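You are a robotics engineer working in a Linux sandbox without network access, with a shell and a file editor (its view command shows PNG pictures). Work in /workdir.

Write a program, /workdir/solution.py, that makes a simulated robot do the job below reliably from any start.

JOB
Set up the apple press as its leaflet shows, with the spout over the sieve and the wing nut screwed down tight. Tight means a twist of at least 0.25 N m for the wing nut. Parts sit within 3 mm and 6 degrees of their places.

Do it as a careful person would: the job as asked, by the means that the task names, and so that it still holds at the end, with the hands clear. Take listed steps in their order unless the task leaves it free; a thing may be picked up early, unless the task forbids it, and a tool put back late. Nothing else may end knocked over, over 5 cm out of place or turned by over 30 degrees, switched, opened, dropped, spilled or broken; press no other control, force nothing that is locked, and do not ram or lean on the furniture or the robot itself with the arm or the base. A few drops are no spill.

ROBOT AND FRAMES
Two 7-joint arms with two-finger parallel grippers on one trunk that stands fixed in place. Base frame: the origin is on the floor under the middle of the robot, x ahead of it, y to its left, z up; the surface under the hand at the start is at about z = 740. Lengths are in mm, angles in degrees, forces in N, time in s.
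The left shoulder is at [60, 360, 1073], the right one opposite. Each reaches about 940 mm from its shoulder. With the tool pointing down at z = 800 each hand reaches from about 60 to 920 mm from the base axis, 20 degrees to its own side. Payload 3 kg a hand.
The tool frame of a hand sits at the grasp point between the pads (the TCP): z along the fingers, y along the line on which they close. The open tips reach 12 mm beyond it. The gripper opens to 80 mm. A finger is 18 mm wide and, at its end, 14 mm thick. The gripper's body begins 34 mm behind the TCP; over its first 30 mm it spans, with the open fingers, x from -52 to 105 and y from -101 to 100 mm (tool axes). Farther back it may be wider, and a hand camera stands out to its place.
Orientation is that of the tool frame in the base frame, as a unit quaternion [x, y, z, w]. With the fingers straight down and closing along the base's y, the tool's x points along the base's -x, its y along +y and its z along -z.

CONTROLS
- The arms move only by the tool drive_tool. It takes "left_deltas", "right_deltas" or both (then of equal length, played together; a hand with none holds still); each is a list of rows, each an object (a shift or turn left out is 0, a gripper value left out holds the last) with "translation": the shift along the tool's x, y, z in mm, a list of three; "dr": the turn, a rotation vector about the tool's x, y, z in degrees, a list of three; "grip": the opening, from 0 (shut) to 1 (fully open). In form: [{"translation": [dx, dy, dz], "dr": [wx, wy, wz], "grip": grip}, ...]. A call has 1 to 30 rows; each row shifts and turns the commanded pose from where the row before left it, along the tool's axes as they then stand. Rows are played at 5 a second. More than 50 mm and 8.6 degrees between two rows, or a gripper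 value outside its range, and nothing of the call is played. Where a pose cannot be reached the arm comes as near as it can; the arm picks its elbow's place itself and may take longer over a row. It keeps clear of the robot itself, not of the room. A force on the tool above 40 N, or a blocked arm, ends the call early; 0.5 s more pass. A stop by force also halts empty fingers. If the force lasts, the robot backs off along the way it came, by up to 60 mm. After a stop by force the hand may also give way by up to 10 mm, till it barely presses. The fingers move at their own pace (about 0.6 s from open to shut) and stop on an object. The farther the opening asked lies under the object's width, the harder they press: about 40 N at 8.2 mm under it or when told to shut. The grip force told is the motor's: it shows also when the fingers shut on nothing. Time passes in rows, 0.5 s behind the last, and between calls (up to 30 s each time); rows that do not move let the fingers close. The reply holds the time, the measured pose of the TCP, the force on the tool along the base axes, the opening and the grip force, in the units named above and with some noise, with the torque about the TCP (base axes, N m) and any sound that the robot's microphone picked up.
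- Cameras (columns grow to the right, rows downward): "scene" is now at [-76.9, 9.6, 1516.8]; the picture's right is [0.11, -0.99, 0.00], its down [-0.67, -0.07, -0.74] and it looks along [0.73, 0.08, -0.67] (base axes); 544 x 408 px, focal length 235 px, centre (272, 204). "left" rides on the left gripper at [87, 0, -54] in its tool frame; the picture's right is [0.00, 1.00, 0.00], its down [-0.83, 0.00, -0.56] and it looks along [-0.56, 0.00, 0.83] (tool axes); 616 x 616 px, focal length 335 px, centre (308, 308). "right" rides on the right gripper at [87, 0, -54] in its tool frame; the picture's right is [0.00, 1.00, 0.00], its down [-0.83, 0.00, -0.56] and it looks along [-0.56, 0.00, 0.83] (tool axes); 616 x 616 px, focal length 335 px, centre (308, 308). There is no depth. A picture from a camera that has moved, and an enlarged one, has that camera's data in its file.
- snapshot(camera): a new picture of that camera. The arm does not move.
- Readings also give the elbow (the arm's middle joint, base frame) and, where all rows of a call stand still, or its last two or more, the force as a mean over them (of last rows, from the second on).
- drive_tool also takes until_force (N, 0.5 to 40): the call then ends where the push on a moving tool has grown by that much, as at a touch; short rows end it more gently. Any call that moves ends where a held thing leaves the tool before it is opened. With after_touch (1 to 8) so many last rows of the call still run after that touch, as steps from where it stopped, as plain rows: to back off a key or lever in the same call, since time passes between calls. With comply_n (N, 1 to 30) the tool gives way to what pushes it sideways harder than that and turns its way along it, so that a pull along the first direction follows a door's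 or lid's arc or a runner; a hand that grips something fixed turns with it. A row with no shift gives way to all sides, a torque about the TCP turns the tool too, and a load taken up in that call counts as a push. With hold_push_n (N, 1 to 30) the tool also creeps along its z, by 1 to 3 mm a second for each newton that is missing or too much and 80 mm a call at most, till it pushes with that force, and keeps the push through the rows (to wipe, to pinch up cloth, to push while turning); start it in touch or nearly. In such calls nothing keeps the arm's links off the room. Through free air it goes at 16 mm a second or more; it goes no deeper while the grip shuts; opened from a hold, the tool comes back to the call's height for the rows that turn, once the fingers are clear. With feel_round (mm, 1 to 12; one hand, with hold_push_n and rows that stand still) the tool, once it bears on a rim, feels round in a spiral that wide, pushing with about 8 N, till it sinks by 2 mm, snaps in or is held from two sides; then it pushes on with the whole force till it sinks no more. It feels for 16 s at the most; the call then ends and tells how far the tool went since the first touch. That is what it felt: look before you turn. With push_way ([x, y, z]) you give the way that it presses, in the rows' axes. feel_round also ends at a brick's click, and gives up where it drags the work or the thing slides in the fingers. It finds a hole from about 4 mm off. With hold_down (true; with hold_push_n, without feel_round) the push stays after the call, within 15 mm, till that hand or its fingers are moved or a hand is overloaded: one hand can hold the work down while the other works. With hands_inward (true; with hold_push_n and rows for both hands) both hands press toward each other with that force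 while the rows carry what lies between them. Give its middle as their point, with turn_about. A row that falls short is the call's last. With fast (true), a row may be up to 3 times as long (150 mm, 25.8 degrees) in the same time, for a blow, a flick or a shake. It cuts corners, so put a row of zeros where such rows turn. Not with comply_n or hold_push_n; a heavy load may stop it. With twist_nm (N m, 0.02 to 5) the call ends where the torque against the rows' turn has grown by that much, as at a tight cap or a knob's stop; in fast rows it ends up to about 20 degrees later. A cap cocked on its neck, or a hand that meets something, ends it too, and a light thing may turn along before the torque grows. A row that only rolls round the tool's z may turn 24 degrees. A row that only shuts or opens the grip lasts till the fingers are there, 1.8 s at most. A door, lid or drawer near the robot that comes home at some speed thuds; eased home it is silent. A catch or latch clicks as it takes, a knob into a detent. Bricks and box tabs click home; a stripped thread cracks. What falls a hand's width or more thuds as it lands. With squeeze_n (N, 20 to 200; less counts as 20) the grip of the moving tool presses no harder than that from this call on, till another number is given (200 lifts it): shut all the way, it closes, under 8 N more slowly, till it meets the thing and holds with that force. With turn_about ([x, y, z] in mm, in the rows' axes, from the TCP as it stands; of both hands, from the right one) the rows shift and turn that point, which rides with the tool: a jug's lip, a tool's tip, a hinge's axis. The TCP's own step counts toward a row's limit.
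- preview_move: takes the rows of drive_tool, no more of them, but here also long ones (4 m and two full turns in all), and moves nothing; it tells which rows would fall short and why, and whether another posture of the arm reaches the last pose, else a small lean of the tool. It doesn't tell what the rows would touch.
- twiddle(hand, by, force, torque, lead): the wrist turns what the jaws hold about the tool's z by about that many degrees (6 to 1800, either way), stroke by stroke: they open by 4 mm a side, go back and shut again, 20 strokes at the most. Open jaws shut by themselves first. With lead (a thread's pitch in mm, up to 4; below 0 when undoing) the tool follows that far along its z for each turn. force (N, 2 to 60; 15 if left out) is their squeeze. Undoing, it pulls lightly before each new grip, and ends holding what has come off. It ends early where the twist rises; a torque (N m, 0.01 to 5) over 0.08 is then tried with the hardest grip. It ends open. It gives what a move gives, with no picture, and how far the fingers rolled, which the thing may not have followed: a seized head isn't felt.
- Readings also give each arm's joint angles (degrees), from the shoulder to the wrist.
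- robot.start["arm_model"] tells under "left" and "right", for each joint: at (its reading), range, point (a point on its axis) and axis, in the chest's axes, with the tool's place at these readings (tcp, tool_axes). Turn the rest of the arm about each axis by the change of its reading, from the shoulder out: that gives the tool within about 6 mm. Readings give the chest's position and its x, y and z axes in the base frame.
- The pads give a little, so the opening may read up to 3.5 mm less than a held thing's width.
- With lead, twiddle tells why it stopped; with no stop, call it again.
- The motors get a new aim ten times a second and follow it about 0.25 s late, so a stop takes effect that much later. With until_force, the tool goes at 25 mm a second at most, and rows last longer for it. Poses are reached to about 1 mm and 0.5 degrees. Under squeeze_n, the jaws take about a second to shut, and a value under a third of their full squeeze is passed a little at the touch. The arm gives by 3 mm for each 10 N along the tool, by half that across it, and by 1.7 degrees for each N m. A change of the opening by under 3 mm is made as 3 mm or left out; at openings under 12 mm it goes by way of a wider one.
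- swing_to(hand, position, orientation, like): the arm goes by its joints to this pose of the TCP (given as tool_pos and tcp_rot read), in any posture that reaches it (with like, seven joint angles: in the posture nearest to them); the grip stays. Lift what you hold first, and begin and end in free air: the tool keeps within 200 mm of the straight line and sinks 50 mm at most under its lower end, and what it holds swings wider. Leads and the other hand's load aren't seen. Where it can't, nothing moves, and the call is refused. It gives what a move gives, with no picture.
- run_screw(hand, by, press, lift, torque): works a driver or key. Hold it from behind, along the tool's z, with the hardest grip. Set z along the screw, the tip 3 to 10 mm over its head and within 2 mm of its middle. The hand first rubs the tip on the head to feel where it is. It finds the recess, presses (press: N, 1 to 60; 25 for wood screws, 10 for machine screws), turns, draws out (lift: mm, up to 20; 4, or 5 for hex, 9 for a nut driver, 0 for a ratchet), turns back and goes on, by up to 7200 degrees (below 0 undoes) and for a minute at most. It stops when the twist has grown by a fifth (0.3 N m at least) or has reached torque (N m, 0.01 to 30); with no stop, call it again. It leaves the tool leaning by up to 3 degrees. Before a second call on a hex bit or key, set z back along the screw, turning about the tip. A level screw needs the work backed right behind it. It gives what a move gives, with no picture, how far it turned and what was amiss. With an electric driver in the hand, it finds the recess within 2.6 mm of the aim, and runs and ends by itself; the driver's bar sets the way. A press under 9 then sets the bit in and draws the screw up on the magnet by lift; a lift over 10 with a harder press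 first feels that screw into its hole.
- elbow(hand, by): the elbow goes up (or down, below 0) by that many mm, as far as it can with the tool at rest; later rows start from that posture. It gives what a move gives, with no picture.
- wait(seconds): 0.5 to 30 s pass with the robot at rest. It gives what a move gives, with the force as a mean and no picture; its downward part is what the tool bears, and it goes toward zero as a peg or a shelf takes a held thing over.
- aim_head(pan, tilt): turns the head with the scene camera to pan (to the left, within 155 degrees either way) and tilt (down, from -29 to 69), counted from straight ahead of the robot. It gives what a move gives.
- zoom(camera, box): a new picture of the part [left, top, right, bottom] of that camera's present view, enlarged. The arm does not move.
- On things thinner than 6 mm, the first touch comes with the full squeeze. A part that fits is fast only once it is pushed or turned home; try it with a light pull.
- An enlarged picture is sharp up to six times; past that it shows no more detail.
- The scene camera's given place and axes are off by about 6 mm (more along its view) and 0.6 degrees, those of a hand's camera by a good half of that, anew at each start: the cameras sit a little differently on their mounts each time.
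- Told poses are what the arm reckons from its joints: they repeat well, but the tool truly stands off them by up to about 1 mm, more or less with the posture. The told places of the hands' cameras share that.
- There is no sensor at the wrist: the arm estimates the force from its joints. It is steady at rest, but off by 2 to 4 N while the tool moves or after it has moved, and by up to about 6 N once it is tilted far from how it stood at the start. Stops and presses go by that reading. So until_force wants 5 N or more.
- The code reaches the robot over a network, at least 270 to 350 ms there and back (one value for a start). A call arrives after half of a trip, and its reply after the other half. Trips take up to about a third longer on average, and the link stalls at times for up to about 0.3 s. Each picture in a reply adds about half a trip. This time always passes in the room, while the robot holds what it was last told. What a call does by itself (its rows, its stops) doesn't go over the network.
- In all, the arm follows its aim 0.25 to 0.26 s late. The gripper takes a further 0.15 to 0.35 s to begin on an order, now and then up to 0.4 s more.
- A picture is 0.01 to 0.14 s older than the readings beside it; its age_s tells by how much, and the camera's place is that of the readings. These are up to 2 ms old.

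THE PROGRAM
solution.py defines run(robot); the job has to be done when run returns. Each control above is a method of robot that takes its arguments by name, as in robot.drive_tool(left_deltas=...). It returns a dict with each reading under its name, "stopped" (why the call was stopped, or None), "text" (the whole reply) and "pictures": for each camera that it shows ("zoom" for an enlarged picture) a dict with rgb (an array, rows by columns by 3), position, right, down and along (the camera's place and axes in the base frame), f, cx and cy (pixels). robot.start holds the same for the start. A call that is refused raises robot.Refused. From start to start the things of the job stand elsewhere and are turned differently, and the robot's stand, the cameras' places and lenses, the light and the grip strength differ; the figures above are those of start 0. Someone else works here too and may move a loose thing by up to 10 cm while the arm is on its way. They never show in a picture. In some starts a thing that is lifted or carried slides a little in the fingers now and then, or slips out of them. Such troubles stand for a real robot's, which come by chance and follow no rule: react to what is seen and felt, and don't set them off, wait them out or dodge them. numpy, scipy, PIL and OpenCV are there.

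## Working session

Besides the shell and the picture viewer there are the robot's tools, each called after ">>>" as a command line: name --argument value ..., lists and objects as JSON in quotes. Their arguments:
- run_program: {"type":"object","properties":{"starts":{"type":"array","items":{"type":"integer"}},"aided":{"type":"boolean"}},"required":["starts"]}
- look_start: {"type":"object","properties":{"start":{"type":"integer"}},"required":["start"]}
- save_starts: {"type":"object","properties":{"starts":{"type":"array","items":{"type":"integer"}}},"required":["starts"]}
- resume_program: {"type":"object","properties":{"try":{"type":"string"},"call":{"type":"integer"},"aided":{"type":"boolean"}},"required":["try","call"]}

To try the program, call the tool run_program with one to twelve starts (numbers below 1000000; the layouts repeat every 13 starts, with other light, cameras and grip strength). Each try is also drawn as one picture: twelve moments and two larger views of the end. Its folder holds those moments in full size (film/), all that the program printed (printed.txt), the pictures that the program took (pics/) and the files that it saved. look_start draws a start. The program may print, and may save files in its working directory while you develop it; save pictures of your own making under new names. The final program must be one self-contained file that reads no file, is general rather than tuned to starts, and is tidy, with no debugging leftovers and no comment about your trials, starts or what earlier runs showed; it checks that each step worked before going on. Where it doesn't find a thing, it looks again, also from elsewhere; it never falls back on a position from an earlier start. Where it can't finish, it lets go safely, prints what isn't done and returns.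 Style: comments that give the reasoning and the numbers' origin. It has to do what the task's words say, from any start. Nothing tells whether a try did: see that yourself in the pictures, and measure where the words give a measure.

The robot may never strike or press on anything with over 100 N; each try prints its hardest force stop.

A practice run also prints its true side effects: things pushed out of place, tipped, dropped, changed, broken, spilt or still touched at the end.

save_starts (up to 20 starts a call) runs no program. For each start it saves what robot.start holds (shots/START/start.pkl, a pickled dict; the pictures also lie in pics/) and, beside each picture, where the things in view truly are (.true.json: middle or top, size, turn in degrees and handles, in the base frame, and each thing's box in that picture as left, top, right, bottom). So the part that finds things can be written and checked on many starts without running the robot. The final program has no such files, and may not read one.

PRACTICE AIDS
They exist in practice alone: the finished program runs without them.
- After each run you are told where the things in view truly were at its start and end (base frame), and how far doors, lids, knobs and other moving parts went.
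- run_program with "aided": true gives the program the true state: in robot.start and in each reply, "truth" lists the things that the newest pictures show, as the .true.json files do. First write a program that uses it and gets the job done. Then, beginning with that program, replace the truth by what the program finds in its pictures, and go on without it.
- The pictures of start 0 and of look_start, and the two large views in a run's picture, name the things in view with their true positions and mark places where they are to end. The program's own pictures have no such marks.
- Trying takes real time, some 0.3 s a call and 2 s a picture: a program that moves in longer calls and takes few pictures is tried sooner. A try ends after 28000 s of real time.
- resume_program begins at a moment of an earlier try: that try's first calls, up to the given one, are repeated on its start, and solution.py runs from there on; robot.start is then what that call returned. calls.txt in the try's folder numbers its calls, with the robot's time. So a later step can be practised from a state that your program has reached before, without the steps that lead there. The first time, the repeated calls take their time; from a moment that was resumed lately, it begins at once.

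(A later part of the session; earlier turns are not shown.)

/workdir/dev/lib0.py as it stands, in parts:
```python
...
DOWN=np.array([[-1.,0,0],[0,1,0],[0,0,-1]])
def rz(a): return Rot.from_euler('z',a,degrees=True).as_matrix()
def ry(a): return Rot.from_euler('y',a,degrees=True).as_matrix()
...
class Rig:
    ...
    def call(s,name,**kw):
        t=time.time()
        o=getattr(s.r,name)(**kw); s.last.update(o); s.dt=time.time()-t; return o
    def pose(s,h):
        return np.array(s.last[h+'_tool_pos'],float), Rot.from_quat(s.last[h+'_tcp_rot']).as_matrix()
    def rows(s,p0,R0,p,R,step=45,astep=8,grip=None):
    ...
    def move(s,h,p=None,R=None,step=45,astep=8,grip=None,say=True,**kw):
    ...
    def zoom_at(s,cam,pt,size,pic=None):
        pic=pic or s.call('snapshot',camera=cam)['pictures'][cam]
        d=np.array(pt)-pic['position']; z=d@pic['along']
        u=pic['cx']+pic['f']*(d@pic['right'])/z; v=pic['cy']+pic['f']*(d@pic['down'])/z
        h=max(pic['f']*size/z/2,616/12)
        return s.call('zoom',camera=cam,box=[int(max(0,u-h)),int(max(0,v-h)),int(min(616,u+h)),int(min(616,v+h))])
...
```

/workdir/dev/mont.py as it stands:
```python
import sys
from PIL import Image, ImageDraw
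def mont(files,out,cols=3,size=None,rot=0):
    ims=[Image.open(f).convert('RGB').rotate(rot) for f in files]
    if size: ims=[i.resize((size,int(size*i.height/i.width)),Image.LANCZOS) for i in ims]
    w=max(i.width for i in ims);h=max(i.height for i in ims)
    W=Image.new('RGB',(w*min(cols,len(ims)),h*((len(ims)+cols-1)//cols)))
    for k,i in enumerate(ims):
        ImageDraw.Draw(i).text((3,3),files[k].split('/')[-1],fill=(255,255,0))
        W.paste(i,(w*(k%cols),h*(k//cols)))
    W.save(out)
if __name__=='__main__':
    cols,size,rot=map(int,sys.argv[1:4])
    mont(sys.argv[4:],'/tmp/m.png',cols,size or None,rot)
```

View /tmp/m.png

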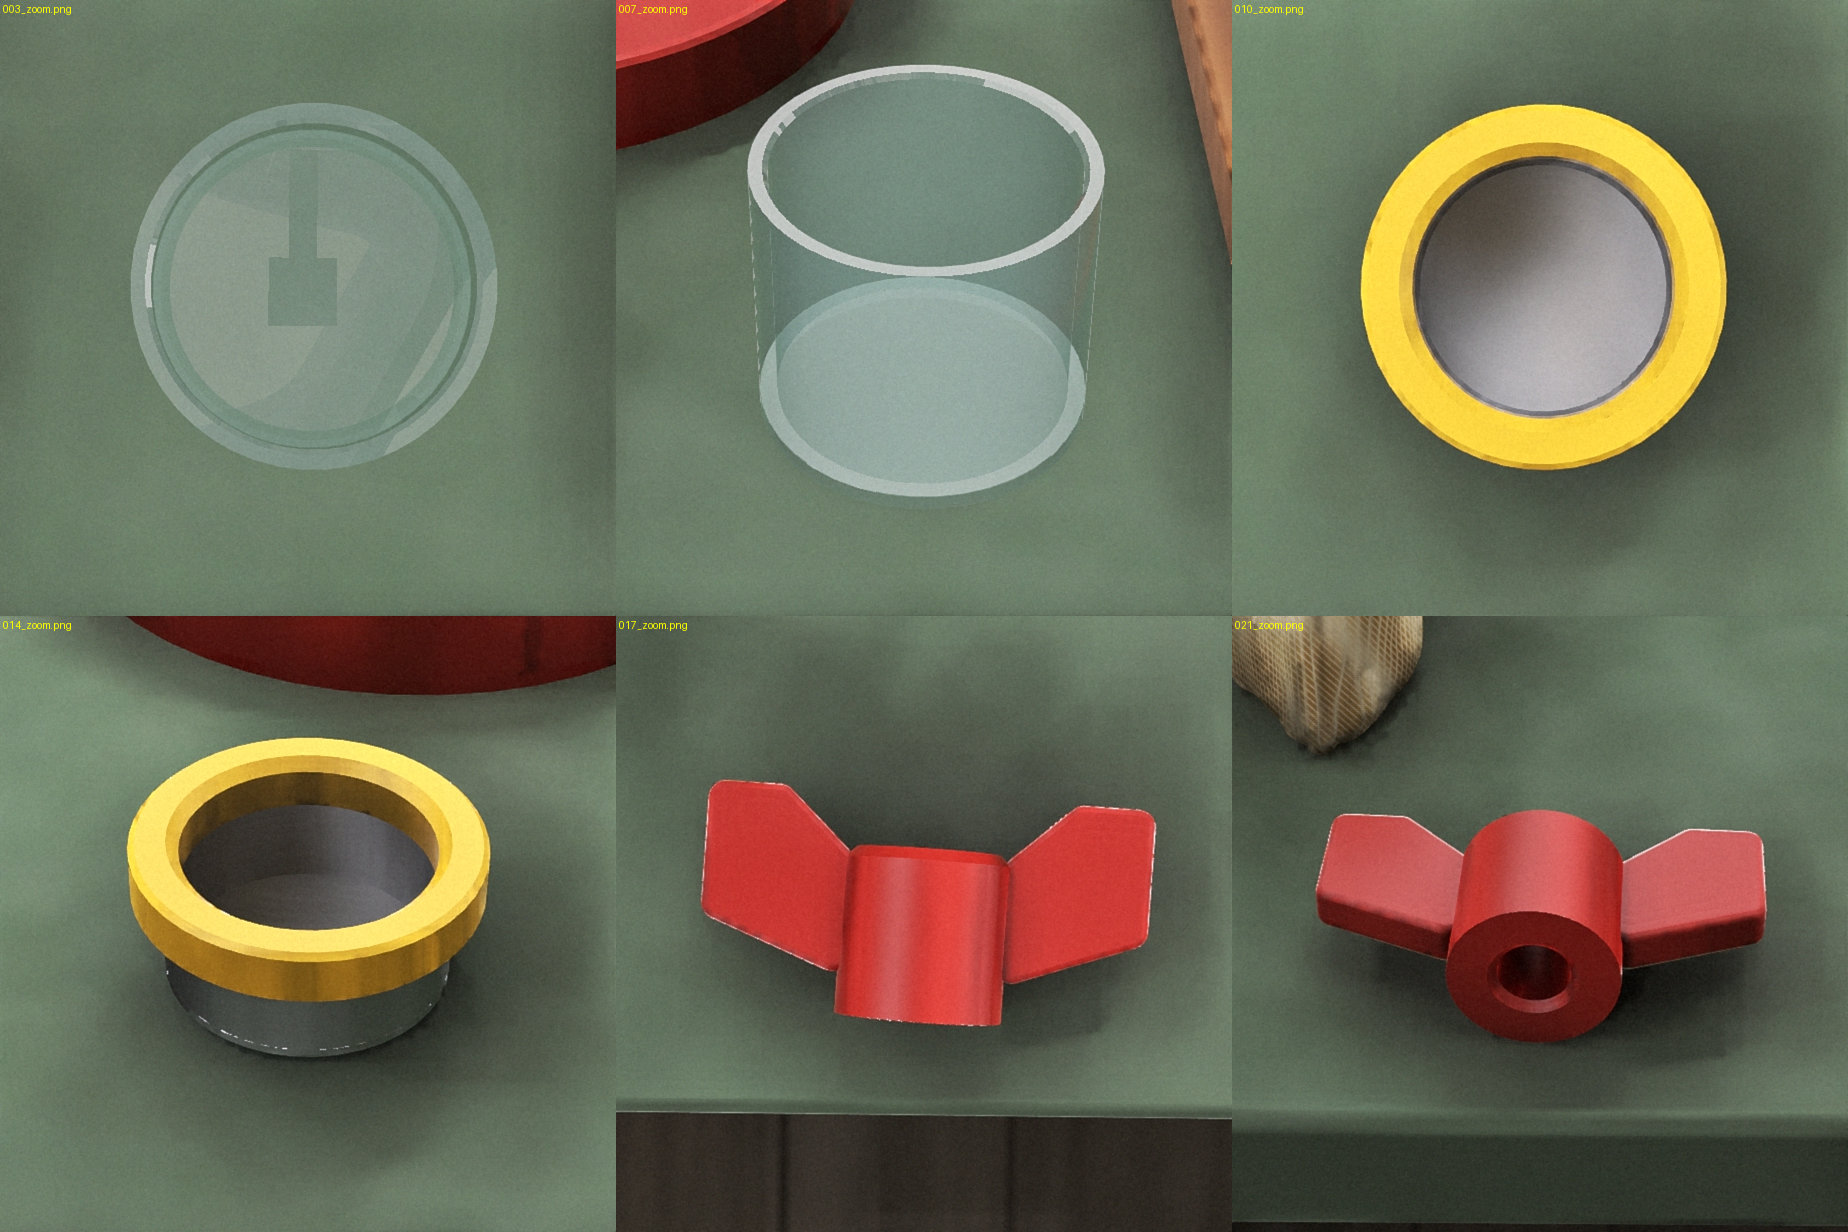

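```bash
cd /workdir/runs/007_start0/pics; python3 /workdir/dev/mont.py 3 0 180 $(ls *zoom.png | sed -n 7,12p); cp /tmp/m.png /tmp/m1.png;  python3 /workdir/dev/mont.py 3 0 180 $(ls *zoom.png | sed -n 13,18p); cp /tmp/m.png /tmp/m2.png; python3 /workdir/dev/mont.py 3 0 180 $(ls *zoom.png | sed -n 20,25p)
```

```text
(no output)
```

View /tmp/m1.png

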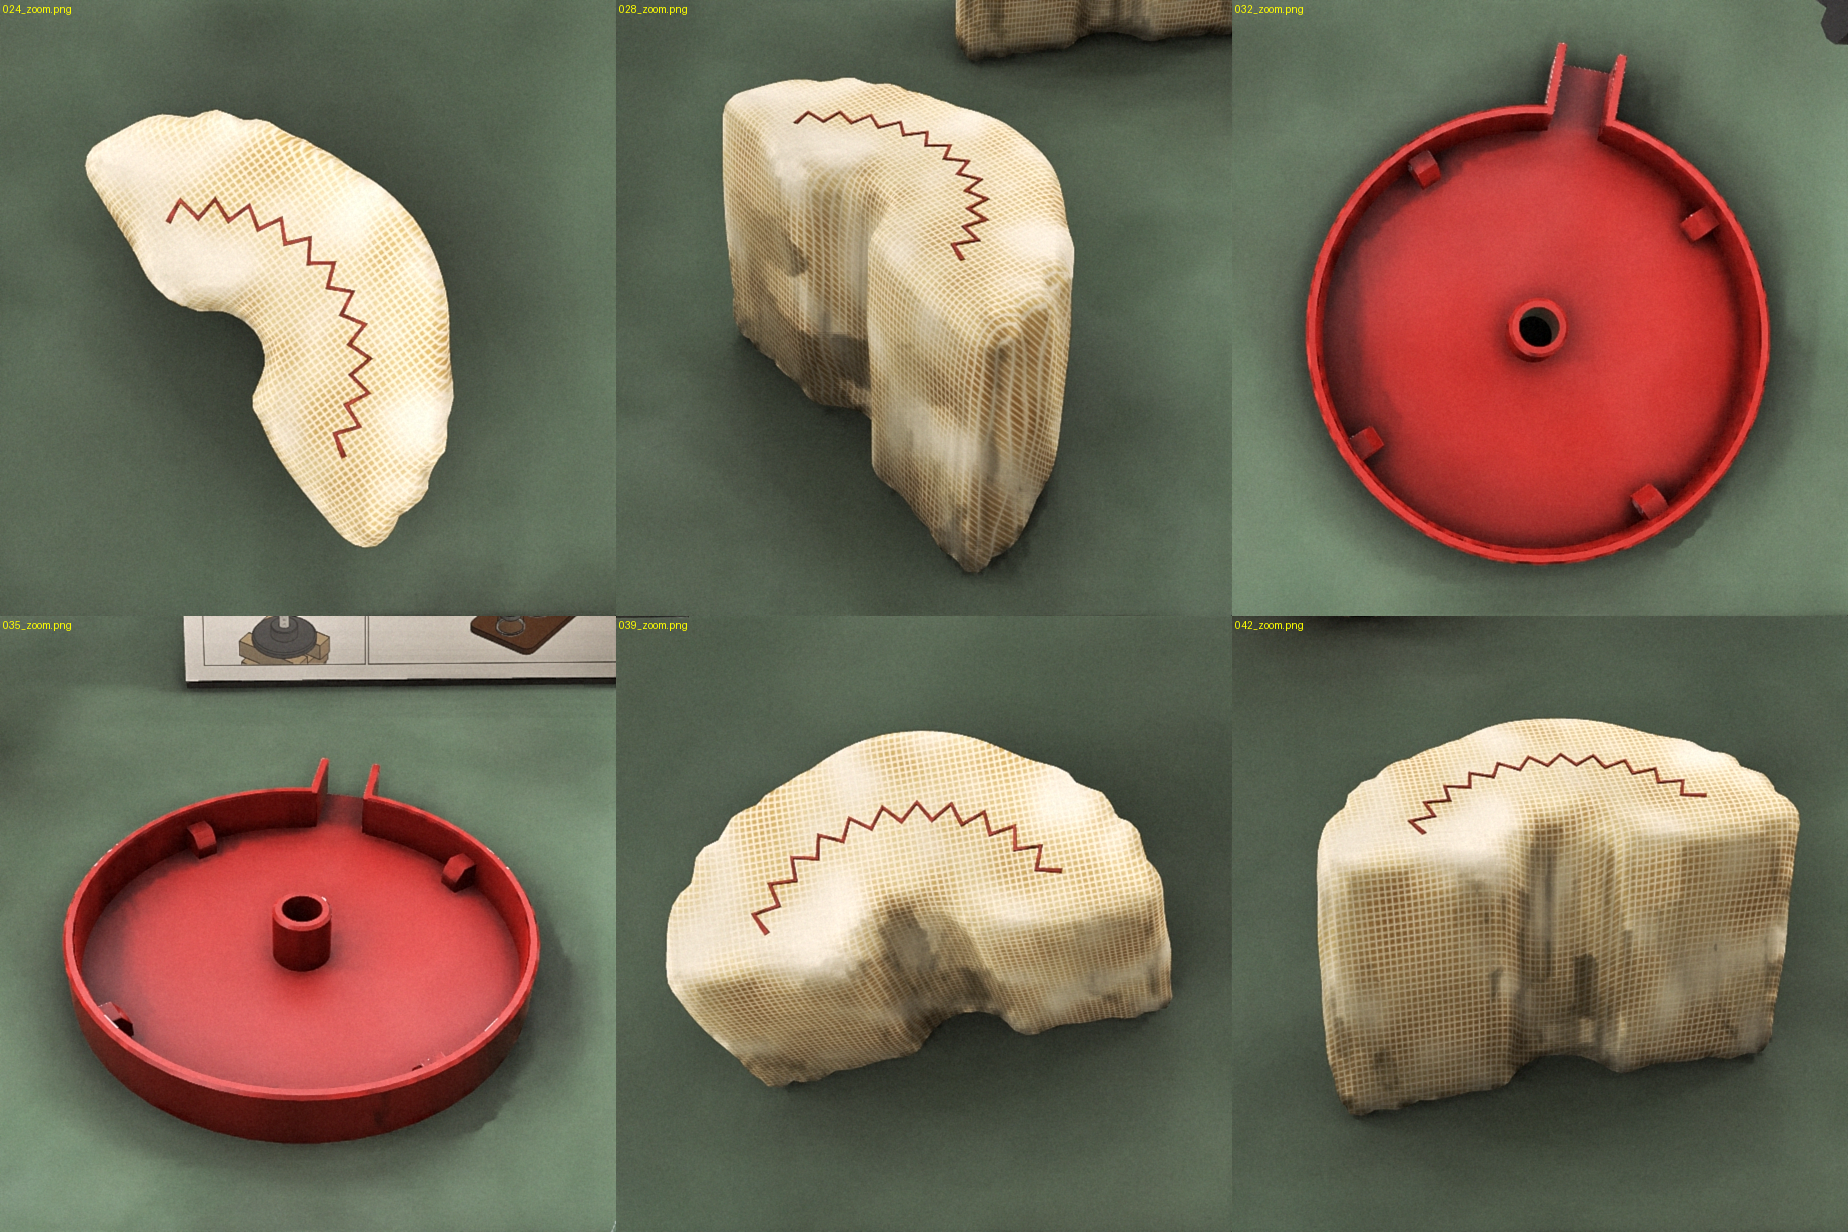

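View /tmp/m2.png

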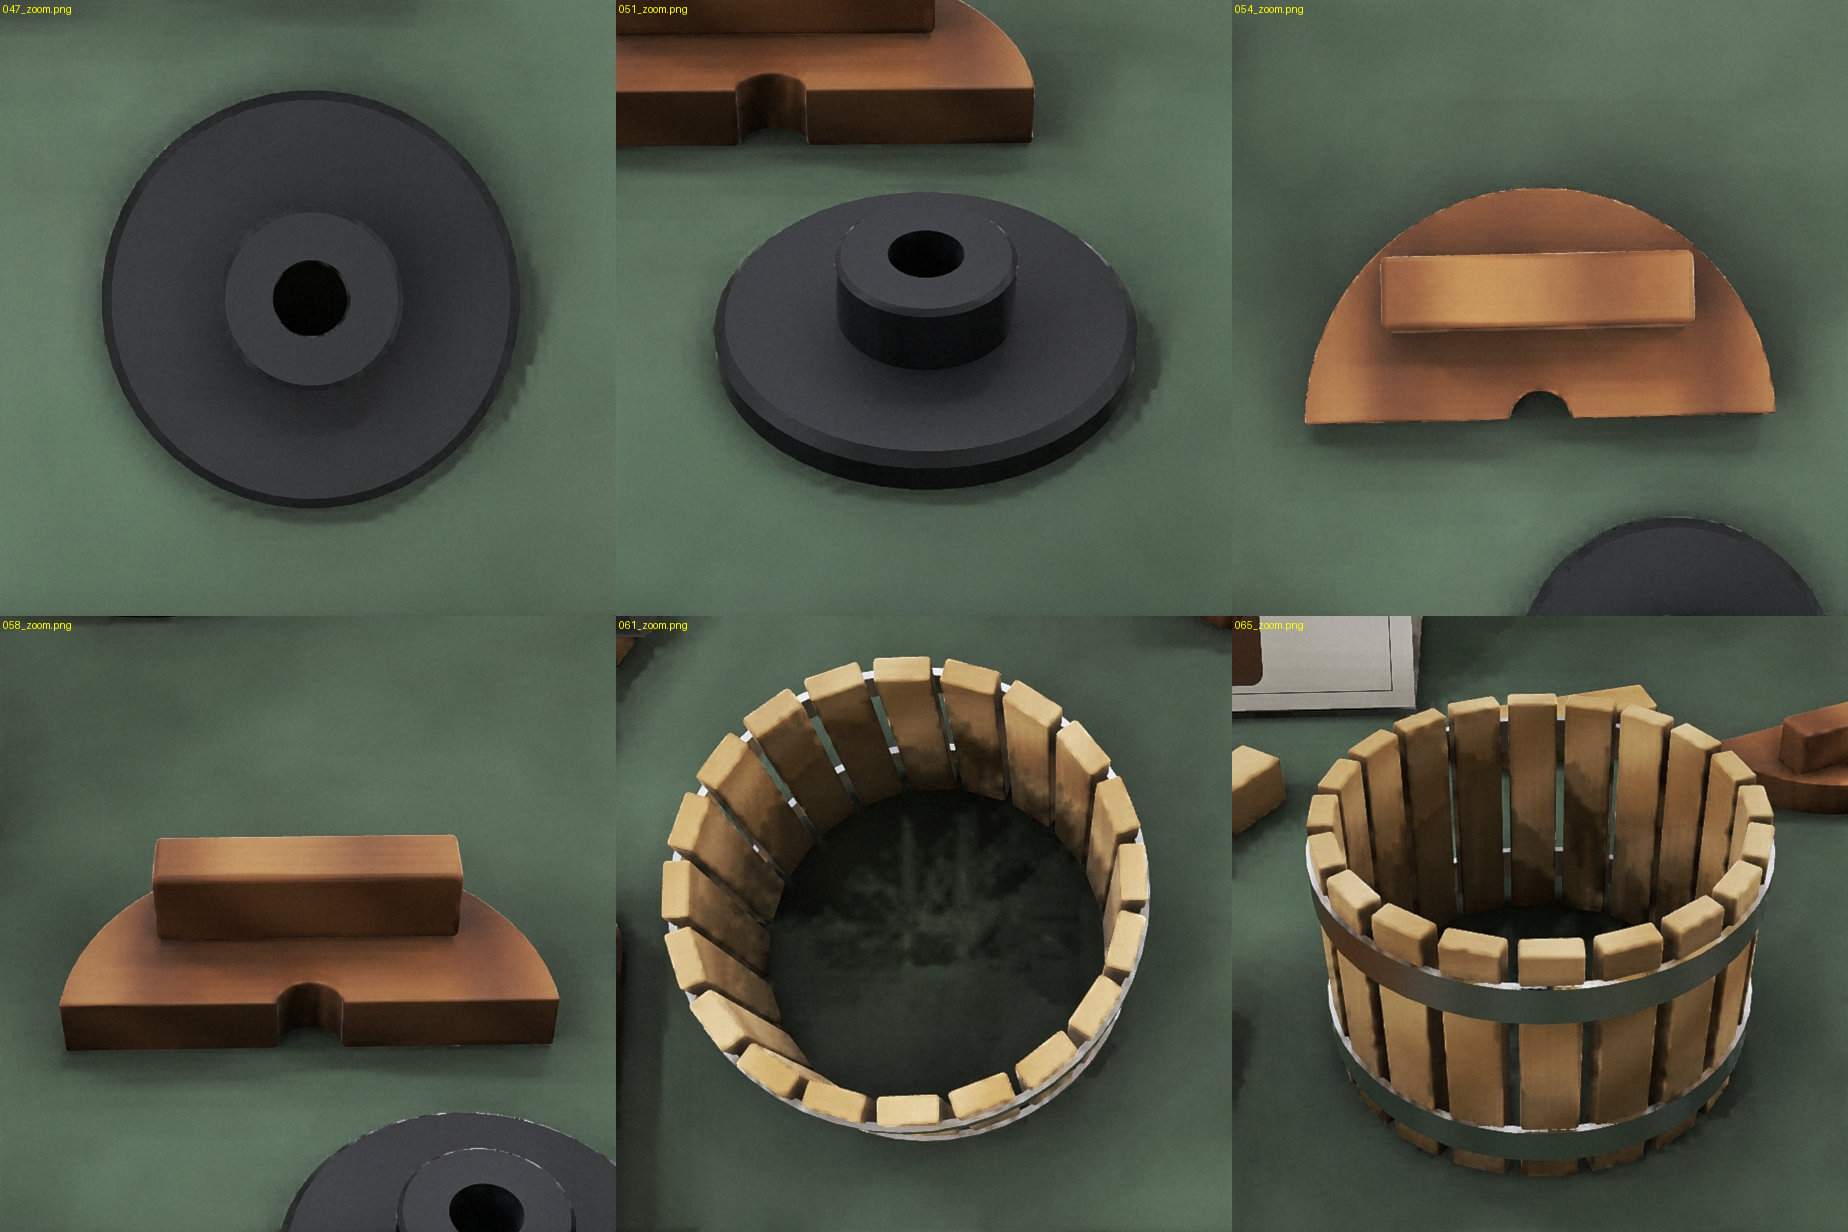

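View /tmp/m.png

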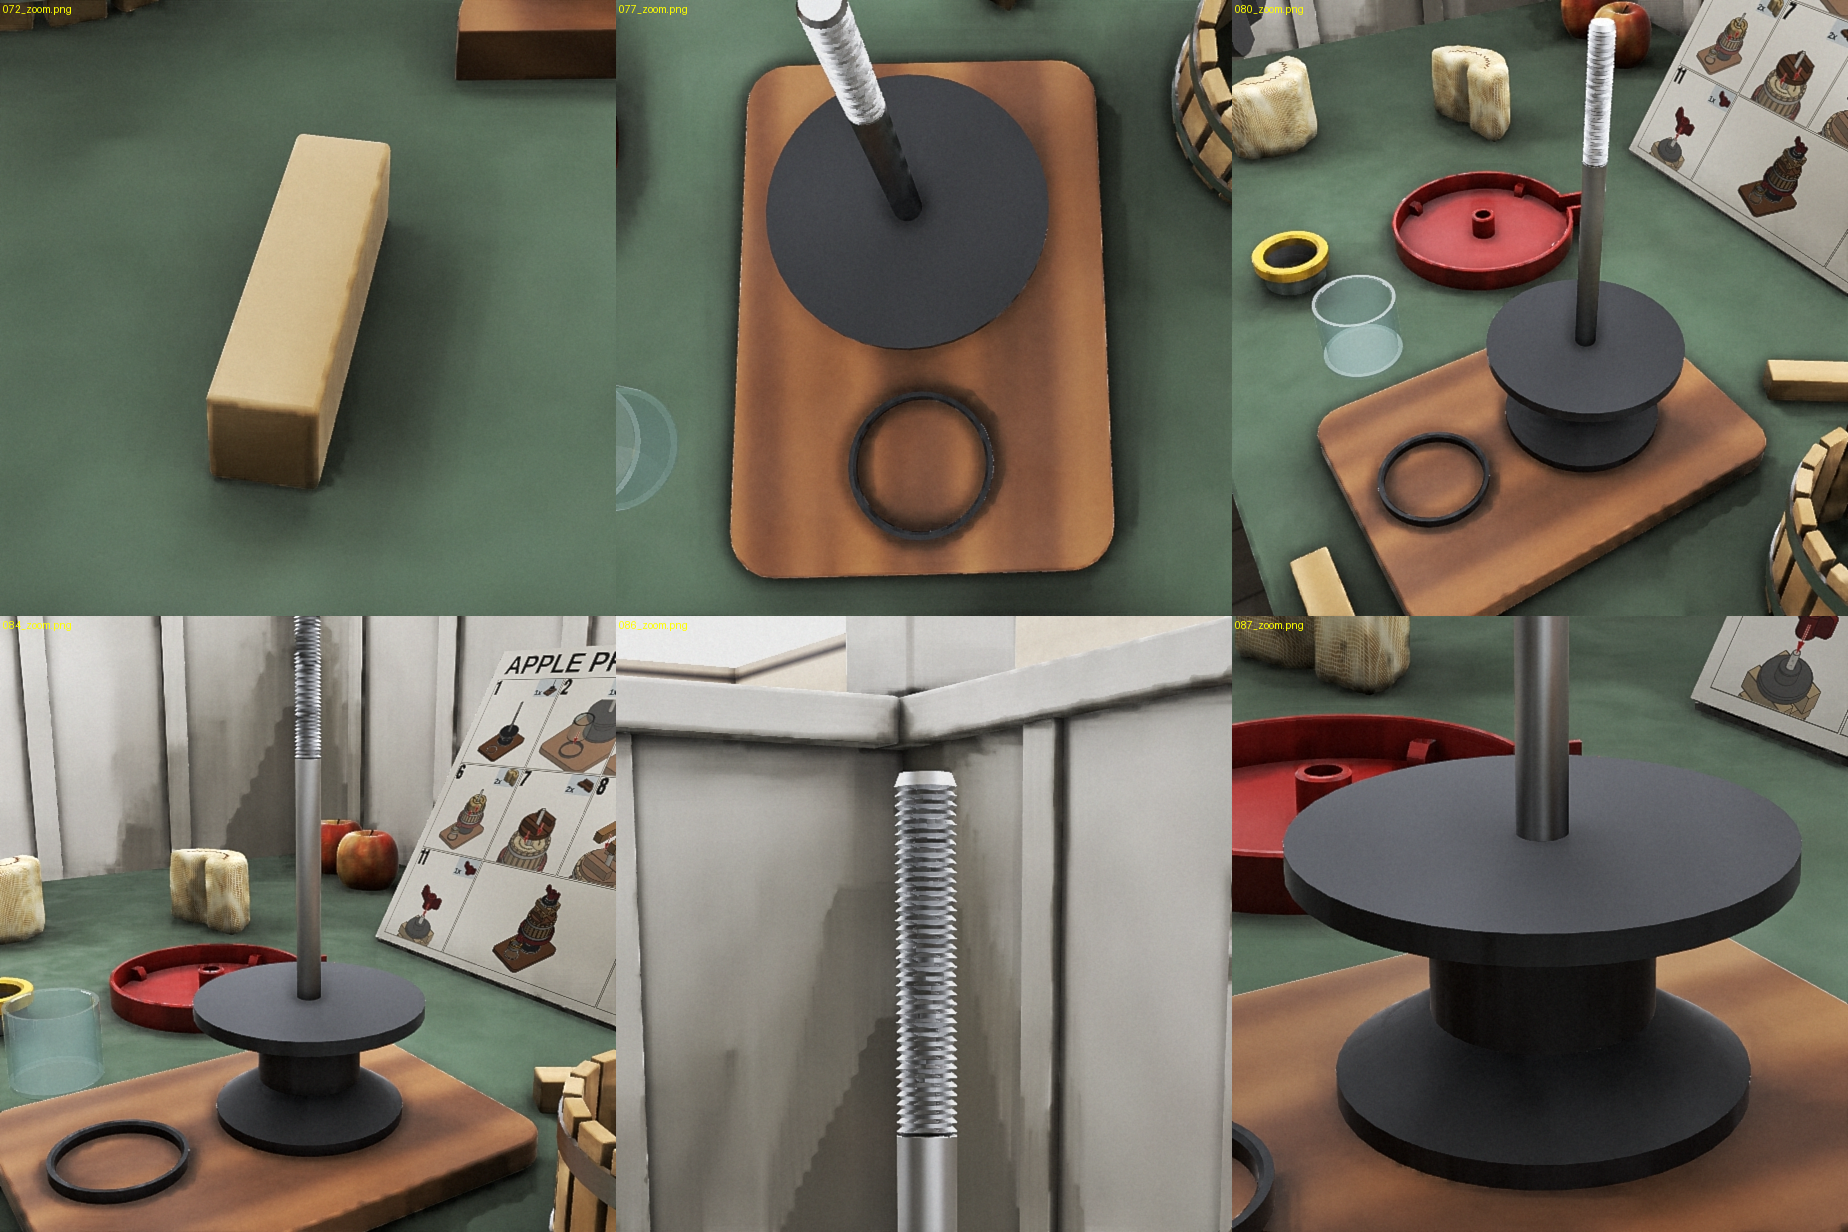

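>>> save_starts --starts '[13,14,15,16,17,18,19,20,21,22,23,24,25,26,39,52,19,32]'

```text
shots/13: start.pkl, pics/000_scene.true.json, pics/000_right.true.json, pics/000_left.true.json
shots/14: start.pkl, pics/000_scene.true.json, pics/000_right.true.json, pics/000_left.true.json
shots/15: start.pkl, pics/000_scene.true.json, pics/000_right.true.json, pics/000_left.true.json
shots/16: start.pkl, pics/000_scene.true.json, pics/000_right.true.json, pics/000_left.true.json
shots/17: start.pkl, pics/000_scene.true.json, pics/000_right.true.json, pics/000_left.true.json
shots/18: start.pkl, pics/000_scene.true.json, pics/000_right.true.json, pics/000_left.true.json
shots/19: start.pkl, pics/000_scene.true.json, pics/000_right.true.json, pics/000_left.true.json
shots/20: start.pkl, pics/000_scene.true.json, pics/000_right.true.json, pics/000_left.true.json
shots/21: start.pkl, pics/000_scene.true.json, pics/000_right.true.json, pics/000_left.true.json
shots/22: start.pkl, pics/000_scene.true.json, pics/000_right.true.json, pics/000_left.true.json
shots/23: start.pkl, pics/000_scene.true.json, pics/000_right.true.json, pics/000_left.true.json
shots/24: start.pkl, pics/000_scene.true.json, pics/000_right.true.json, pics/000_left.true.json
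shots/25: start.pkl, pics/000_scene.true.json, pics/000_right.true.json, pics/000_left.true.json
shots/26: start.pkl, pics/000_scene.true.json, pics/000_right.true.json, pics/000_left.true.json
shots/39: start.pkl, pics/000_scene.true.json, pics/000_right.true.json, pics/000_left.true.json
shots/52: start.pkl, pics/000_scene.true.json, pics/000_right.true.json, pics/000_left.true.json
shots/32: start.pkl, pics/000_scene.true.json, pics/000_right.true.json, pics/000_left.true.json
```

```bash
cd /workdir; python3 -c "
import json,numpy as np,glob
def load(i):
    T={}
    for c in ('scene','left','right'):
        for x in json.load(open(f'shots/{i}/pics/000_{c}.true.json'))['things']: T[(x['name'],tuple(x['centre']))]=x
    return list(T.values())
for i in [0,13,26,39,52,6,19,32]:
    print(i,' '.join('%s(%d,%d|%d)'%(x['name'].split()[-1][:5],*x['centre'][:2],x['yaw']) for x in load(i)))
for i in range(13):
    s=''
    for x in load(i):
        c=np.array(x['centre'][:2]); dl=np.linalg.norm(c-[60,360]); dr=np.linalg.norm(c-[60,-360])
        d=min(dl,dr); sh=np.array([60,360 if dl<dr else -360]); hd=np.degrees(np.arctan2(*(c-sh)[::-1]))
        if d>760 or 'leaf' in x['name']: s+=' %s(%d,%d) d=%d rel=%d;'%(x['name'].split()[-1],*c,d,(x['yaw']-hd+180)%360-180)
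    print(i,s)
"
```

```text
0 stand(657,27|-89) beake(592,168|-175) sieve(576,280|-87) pan(747,256|79) cage(761,-158|-16) bag(638,513|-144) board(703,-326|-89) bag(833,457|-78) board(902,-286|115) block(506,-28|89) block(853,-28|-32) block(581,-236|-11) block(921,-165|107) plate(615,-357|101) nut(520,455|87)
13 stand(657,26|-89) beake(592,168|-175) sieve(576,280|-87) pan(747,256|79) cage(761,-158|-16) bag(638,512|-144) board(703,-326|-89) bag(833,456|-78) board(901,-286|115) block(506,-29|89) block(853,-28|-32) block(581,-236|-11) block(921,-165|107) plate(615,-358|101) nut(520,455|87)
26 stand(657,26|-89) beake(592,168|-175) sieve(576,280|-87) pan(747,256|79) cage(761,-158|-16) bag(638,512|-144) board(703,-326|-89) bag(833,456|-78) board(901,-286|115) block(506,-29|89) block(853,-28|-32) block(581,-236|-11) block(921,-165|107) plate(615,-358|101) nut(520,455|87)
39 stand(657,27|-89) beake(592,168|-175) sieve(576,280|-87) pan(747,256|79) cage(761,-158|-16) bag(638,513|-144) board(703,-326|-89) bag(833,457|-78) board(902,-286|115) block(506,-28|89) block(853,-28|-32) block(581,-236|-11) block(921,-165|107) plate(615,-357|101) nut(520,455|87)
52 stand(657,26|-89) beake(592,168|-175) sieve(576,280|-87) pan(747,256|79) cage(761,-158|-16) bag(638,512|-144) board(703,-326|-89) bag(833,456|-78) board(901,-286|115) block(506,-29|89) block(853,-28|-32) block(581,-236|-11) block(921,-165|107) plate(615,-358|101) nut(520,455|87)
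6 stand(595,104|-88) beake(516,264|-101) sieve(827,326|124) pan(666,341|-99) cage(740,-86|-166) bag(717,511|134) board(637,-245|-95) bag(958,343|2) board(696,-429|-147) block(790,81|-24) block(533,-253|-166) block(620,-111|-69) block(759,-255|169) plate(513,-346|137) nut(526,383|-83)
19 stand(595,104|-88) beake(516,264|-101) sieve(827,326|124) pan(666,341|-99) cage(740,-86|-166) bag(717,511|134) board(637,-245|-95) bag(958,343|2) board(696,-429|-147) block(790,81|-24) block(533,-253|-166) block(620,-111|-69) block(759,-255|169) plate(513,-346|137) nut(526,383|-83)
32 stand(595,104|-88) beake(516,264|-101) sieve(827,326|124) pan(666,341|-99) cage(740,-86|-166) bag(717,511|134) board(637,-245|-95) bag(958,343|2) board(696,-429|-147) block(790,81|-24) block(533,-253|-166) block(620,-111|-69) block(759,-255|169) plate(513,-346|137) nut(526,383|-83)
0  bag(833,457) d=779 rel=-85; board(902,-286) d=845 rel=109; block(853,-28) d=859 rel=-54; block(921,-165) d=882 rel=94;
1  cage(839,-210) d=793 rel=-49; bag(803,570) d=772 rel=-135; board(797,91) d=784 rel=6; leaflet(1000,121) d=969 rel=-73;
2  bag(823,362) d=763 rel=-76;
3  cage(783,-52) d=785 rel=-116; bag(923,422) d=865 rel=-102; board(836,156) d=802 rel=43; block(853,-183) d=812 rel=-56;
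4  bag(896,482) d=844 rel=174; board(828,-296) d=770 rel=-81; block(815,38) d=820 rel=-59;
5  cage(879,-17) d=887 rel=146; board(903,-246) d=850 rel=-61; block(833,-386) d=773 rel=-112; nut(880,436) d=823 rel=58;
6  sieve(827,326) d=767 rel=126; bag(958,343) d=898 rel=3; block(790,81) d=781 rel=-3;
7  block(823,34) d=829 rel=29; leaflet(1003,-35) d=997 rel=-111;
8  pan(836,259) d=782 rel=85; cage(850,-63) d=843 rel=-93; bag(871,443) d=815 rel=103; board(877,-289) d=820 rel=121;
9  board(842,-261) d=788 rel=26;
10  leaflet(1007,-11) d=1009 rel=-111;
11  bag(860,468) d=807 rel=155; leaflet(984,102) d=959 rel=-69;
12  bag(817,465) d=764 rel=-153; board(867,-362) d=807 rel=79; leaflet(1001,-58) d=988 rel=-107;
```

```bash
cd /workdir; cat dev/lib0.py > solution.py; cat >> solution.py <<'E'
def run(robot):
    g=Rig(robot); log=[]
    T={x['name']:x for x in robot.start['truth']}
    s=T['press stand']; c=np.array(s['centre'][:2]+[770.])
    def shot(h,pt,size,tag):
        o=g.zoom_at(h,pt,size); log.append((h,tag,o['pictures']['zoom'],{k:v for k,v in g.last.items() if k not in('pictures','text')}))
    for h,sg in (('left',1),('right',-1)):
        g.move(h,[500,sg*450,1120],DOWN,say=False)
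    for h,sg in (('left',1),('right',-1)):
        g.move(h,[480,sg*380,950],DOWN,say=False)
        p=g.call('snapshot',camera=h)['pictures'][h]
        log.append((h,'full',p,dict(g.last)))
        for box in ([90,400,200,510],[416,400,526,510]):
            log.append((h,'finger',g.call('zoom',camera=h,box=box)['pictures']['zoom'],{k:v for k,v in g.last.items() if k not in('pictures','text')}))
        g.move(h,[480,sg*300,1100],DOWN,say=False)
        for yaw,tilt,off in ((0,0,(-120,0,1080)),(-50,0,(-80,100,1070)),(-100,0,(0,120,1070)),(-50,-20,(-130,160,1080)),(0,-25,(-150,60,1050)),(50,0,(-60,-50,1080)),(0,15,(-40,60,1090))):
            g.move(h,[c[0]+off[0],c[1]+sg*off[1],off[2]],rz(sg*yaw)@ry(tilt)@DOWN)
            shot(h,c,290,'stand')
        g.move(h,[500,sg*450,1120],DOWN,say=False)
    pickle.dump((robot.start['truth'],log),open('cal.pkl','wb'))
    for tilt in (0,15,30,40,50,60):
        for z in (755,805):
            p0,R0=g.pose('right'); R=ry(-tilt)@DOWN
            o=g.call('preview_move',right_deltas=g.rows(p0,R0,np.array([960,-360,z]),R,5000,500)); print(tilt,z,o['text'])
    print(o.keys())
E
```

```text
(no output)
```

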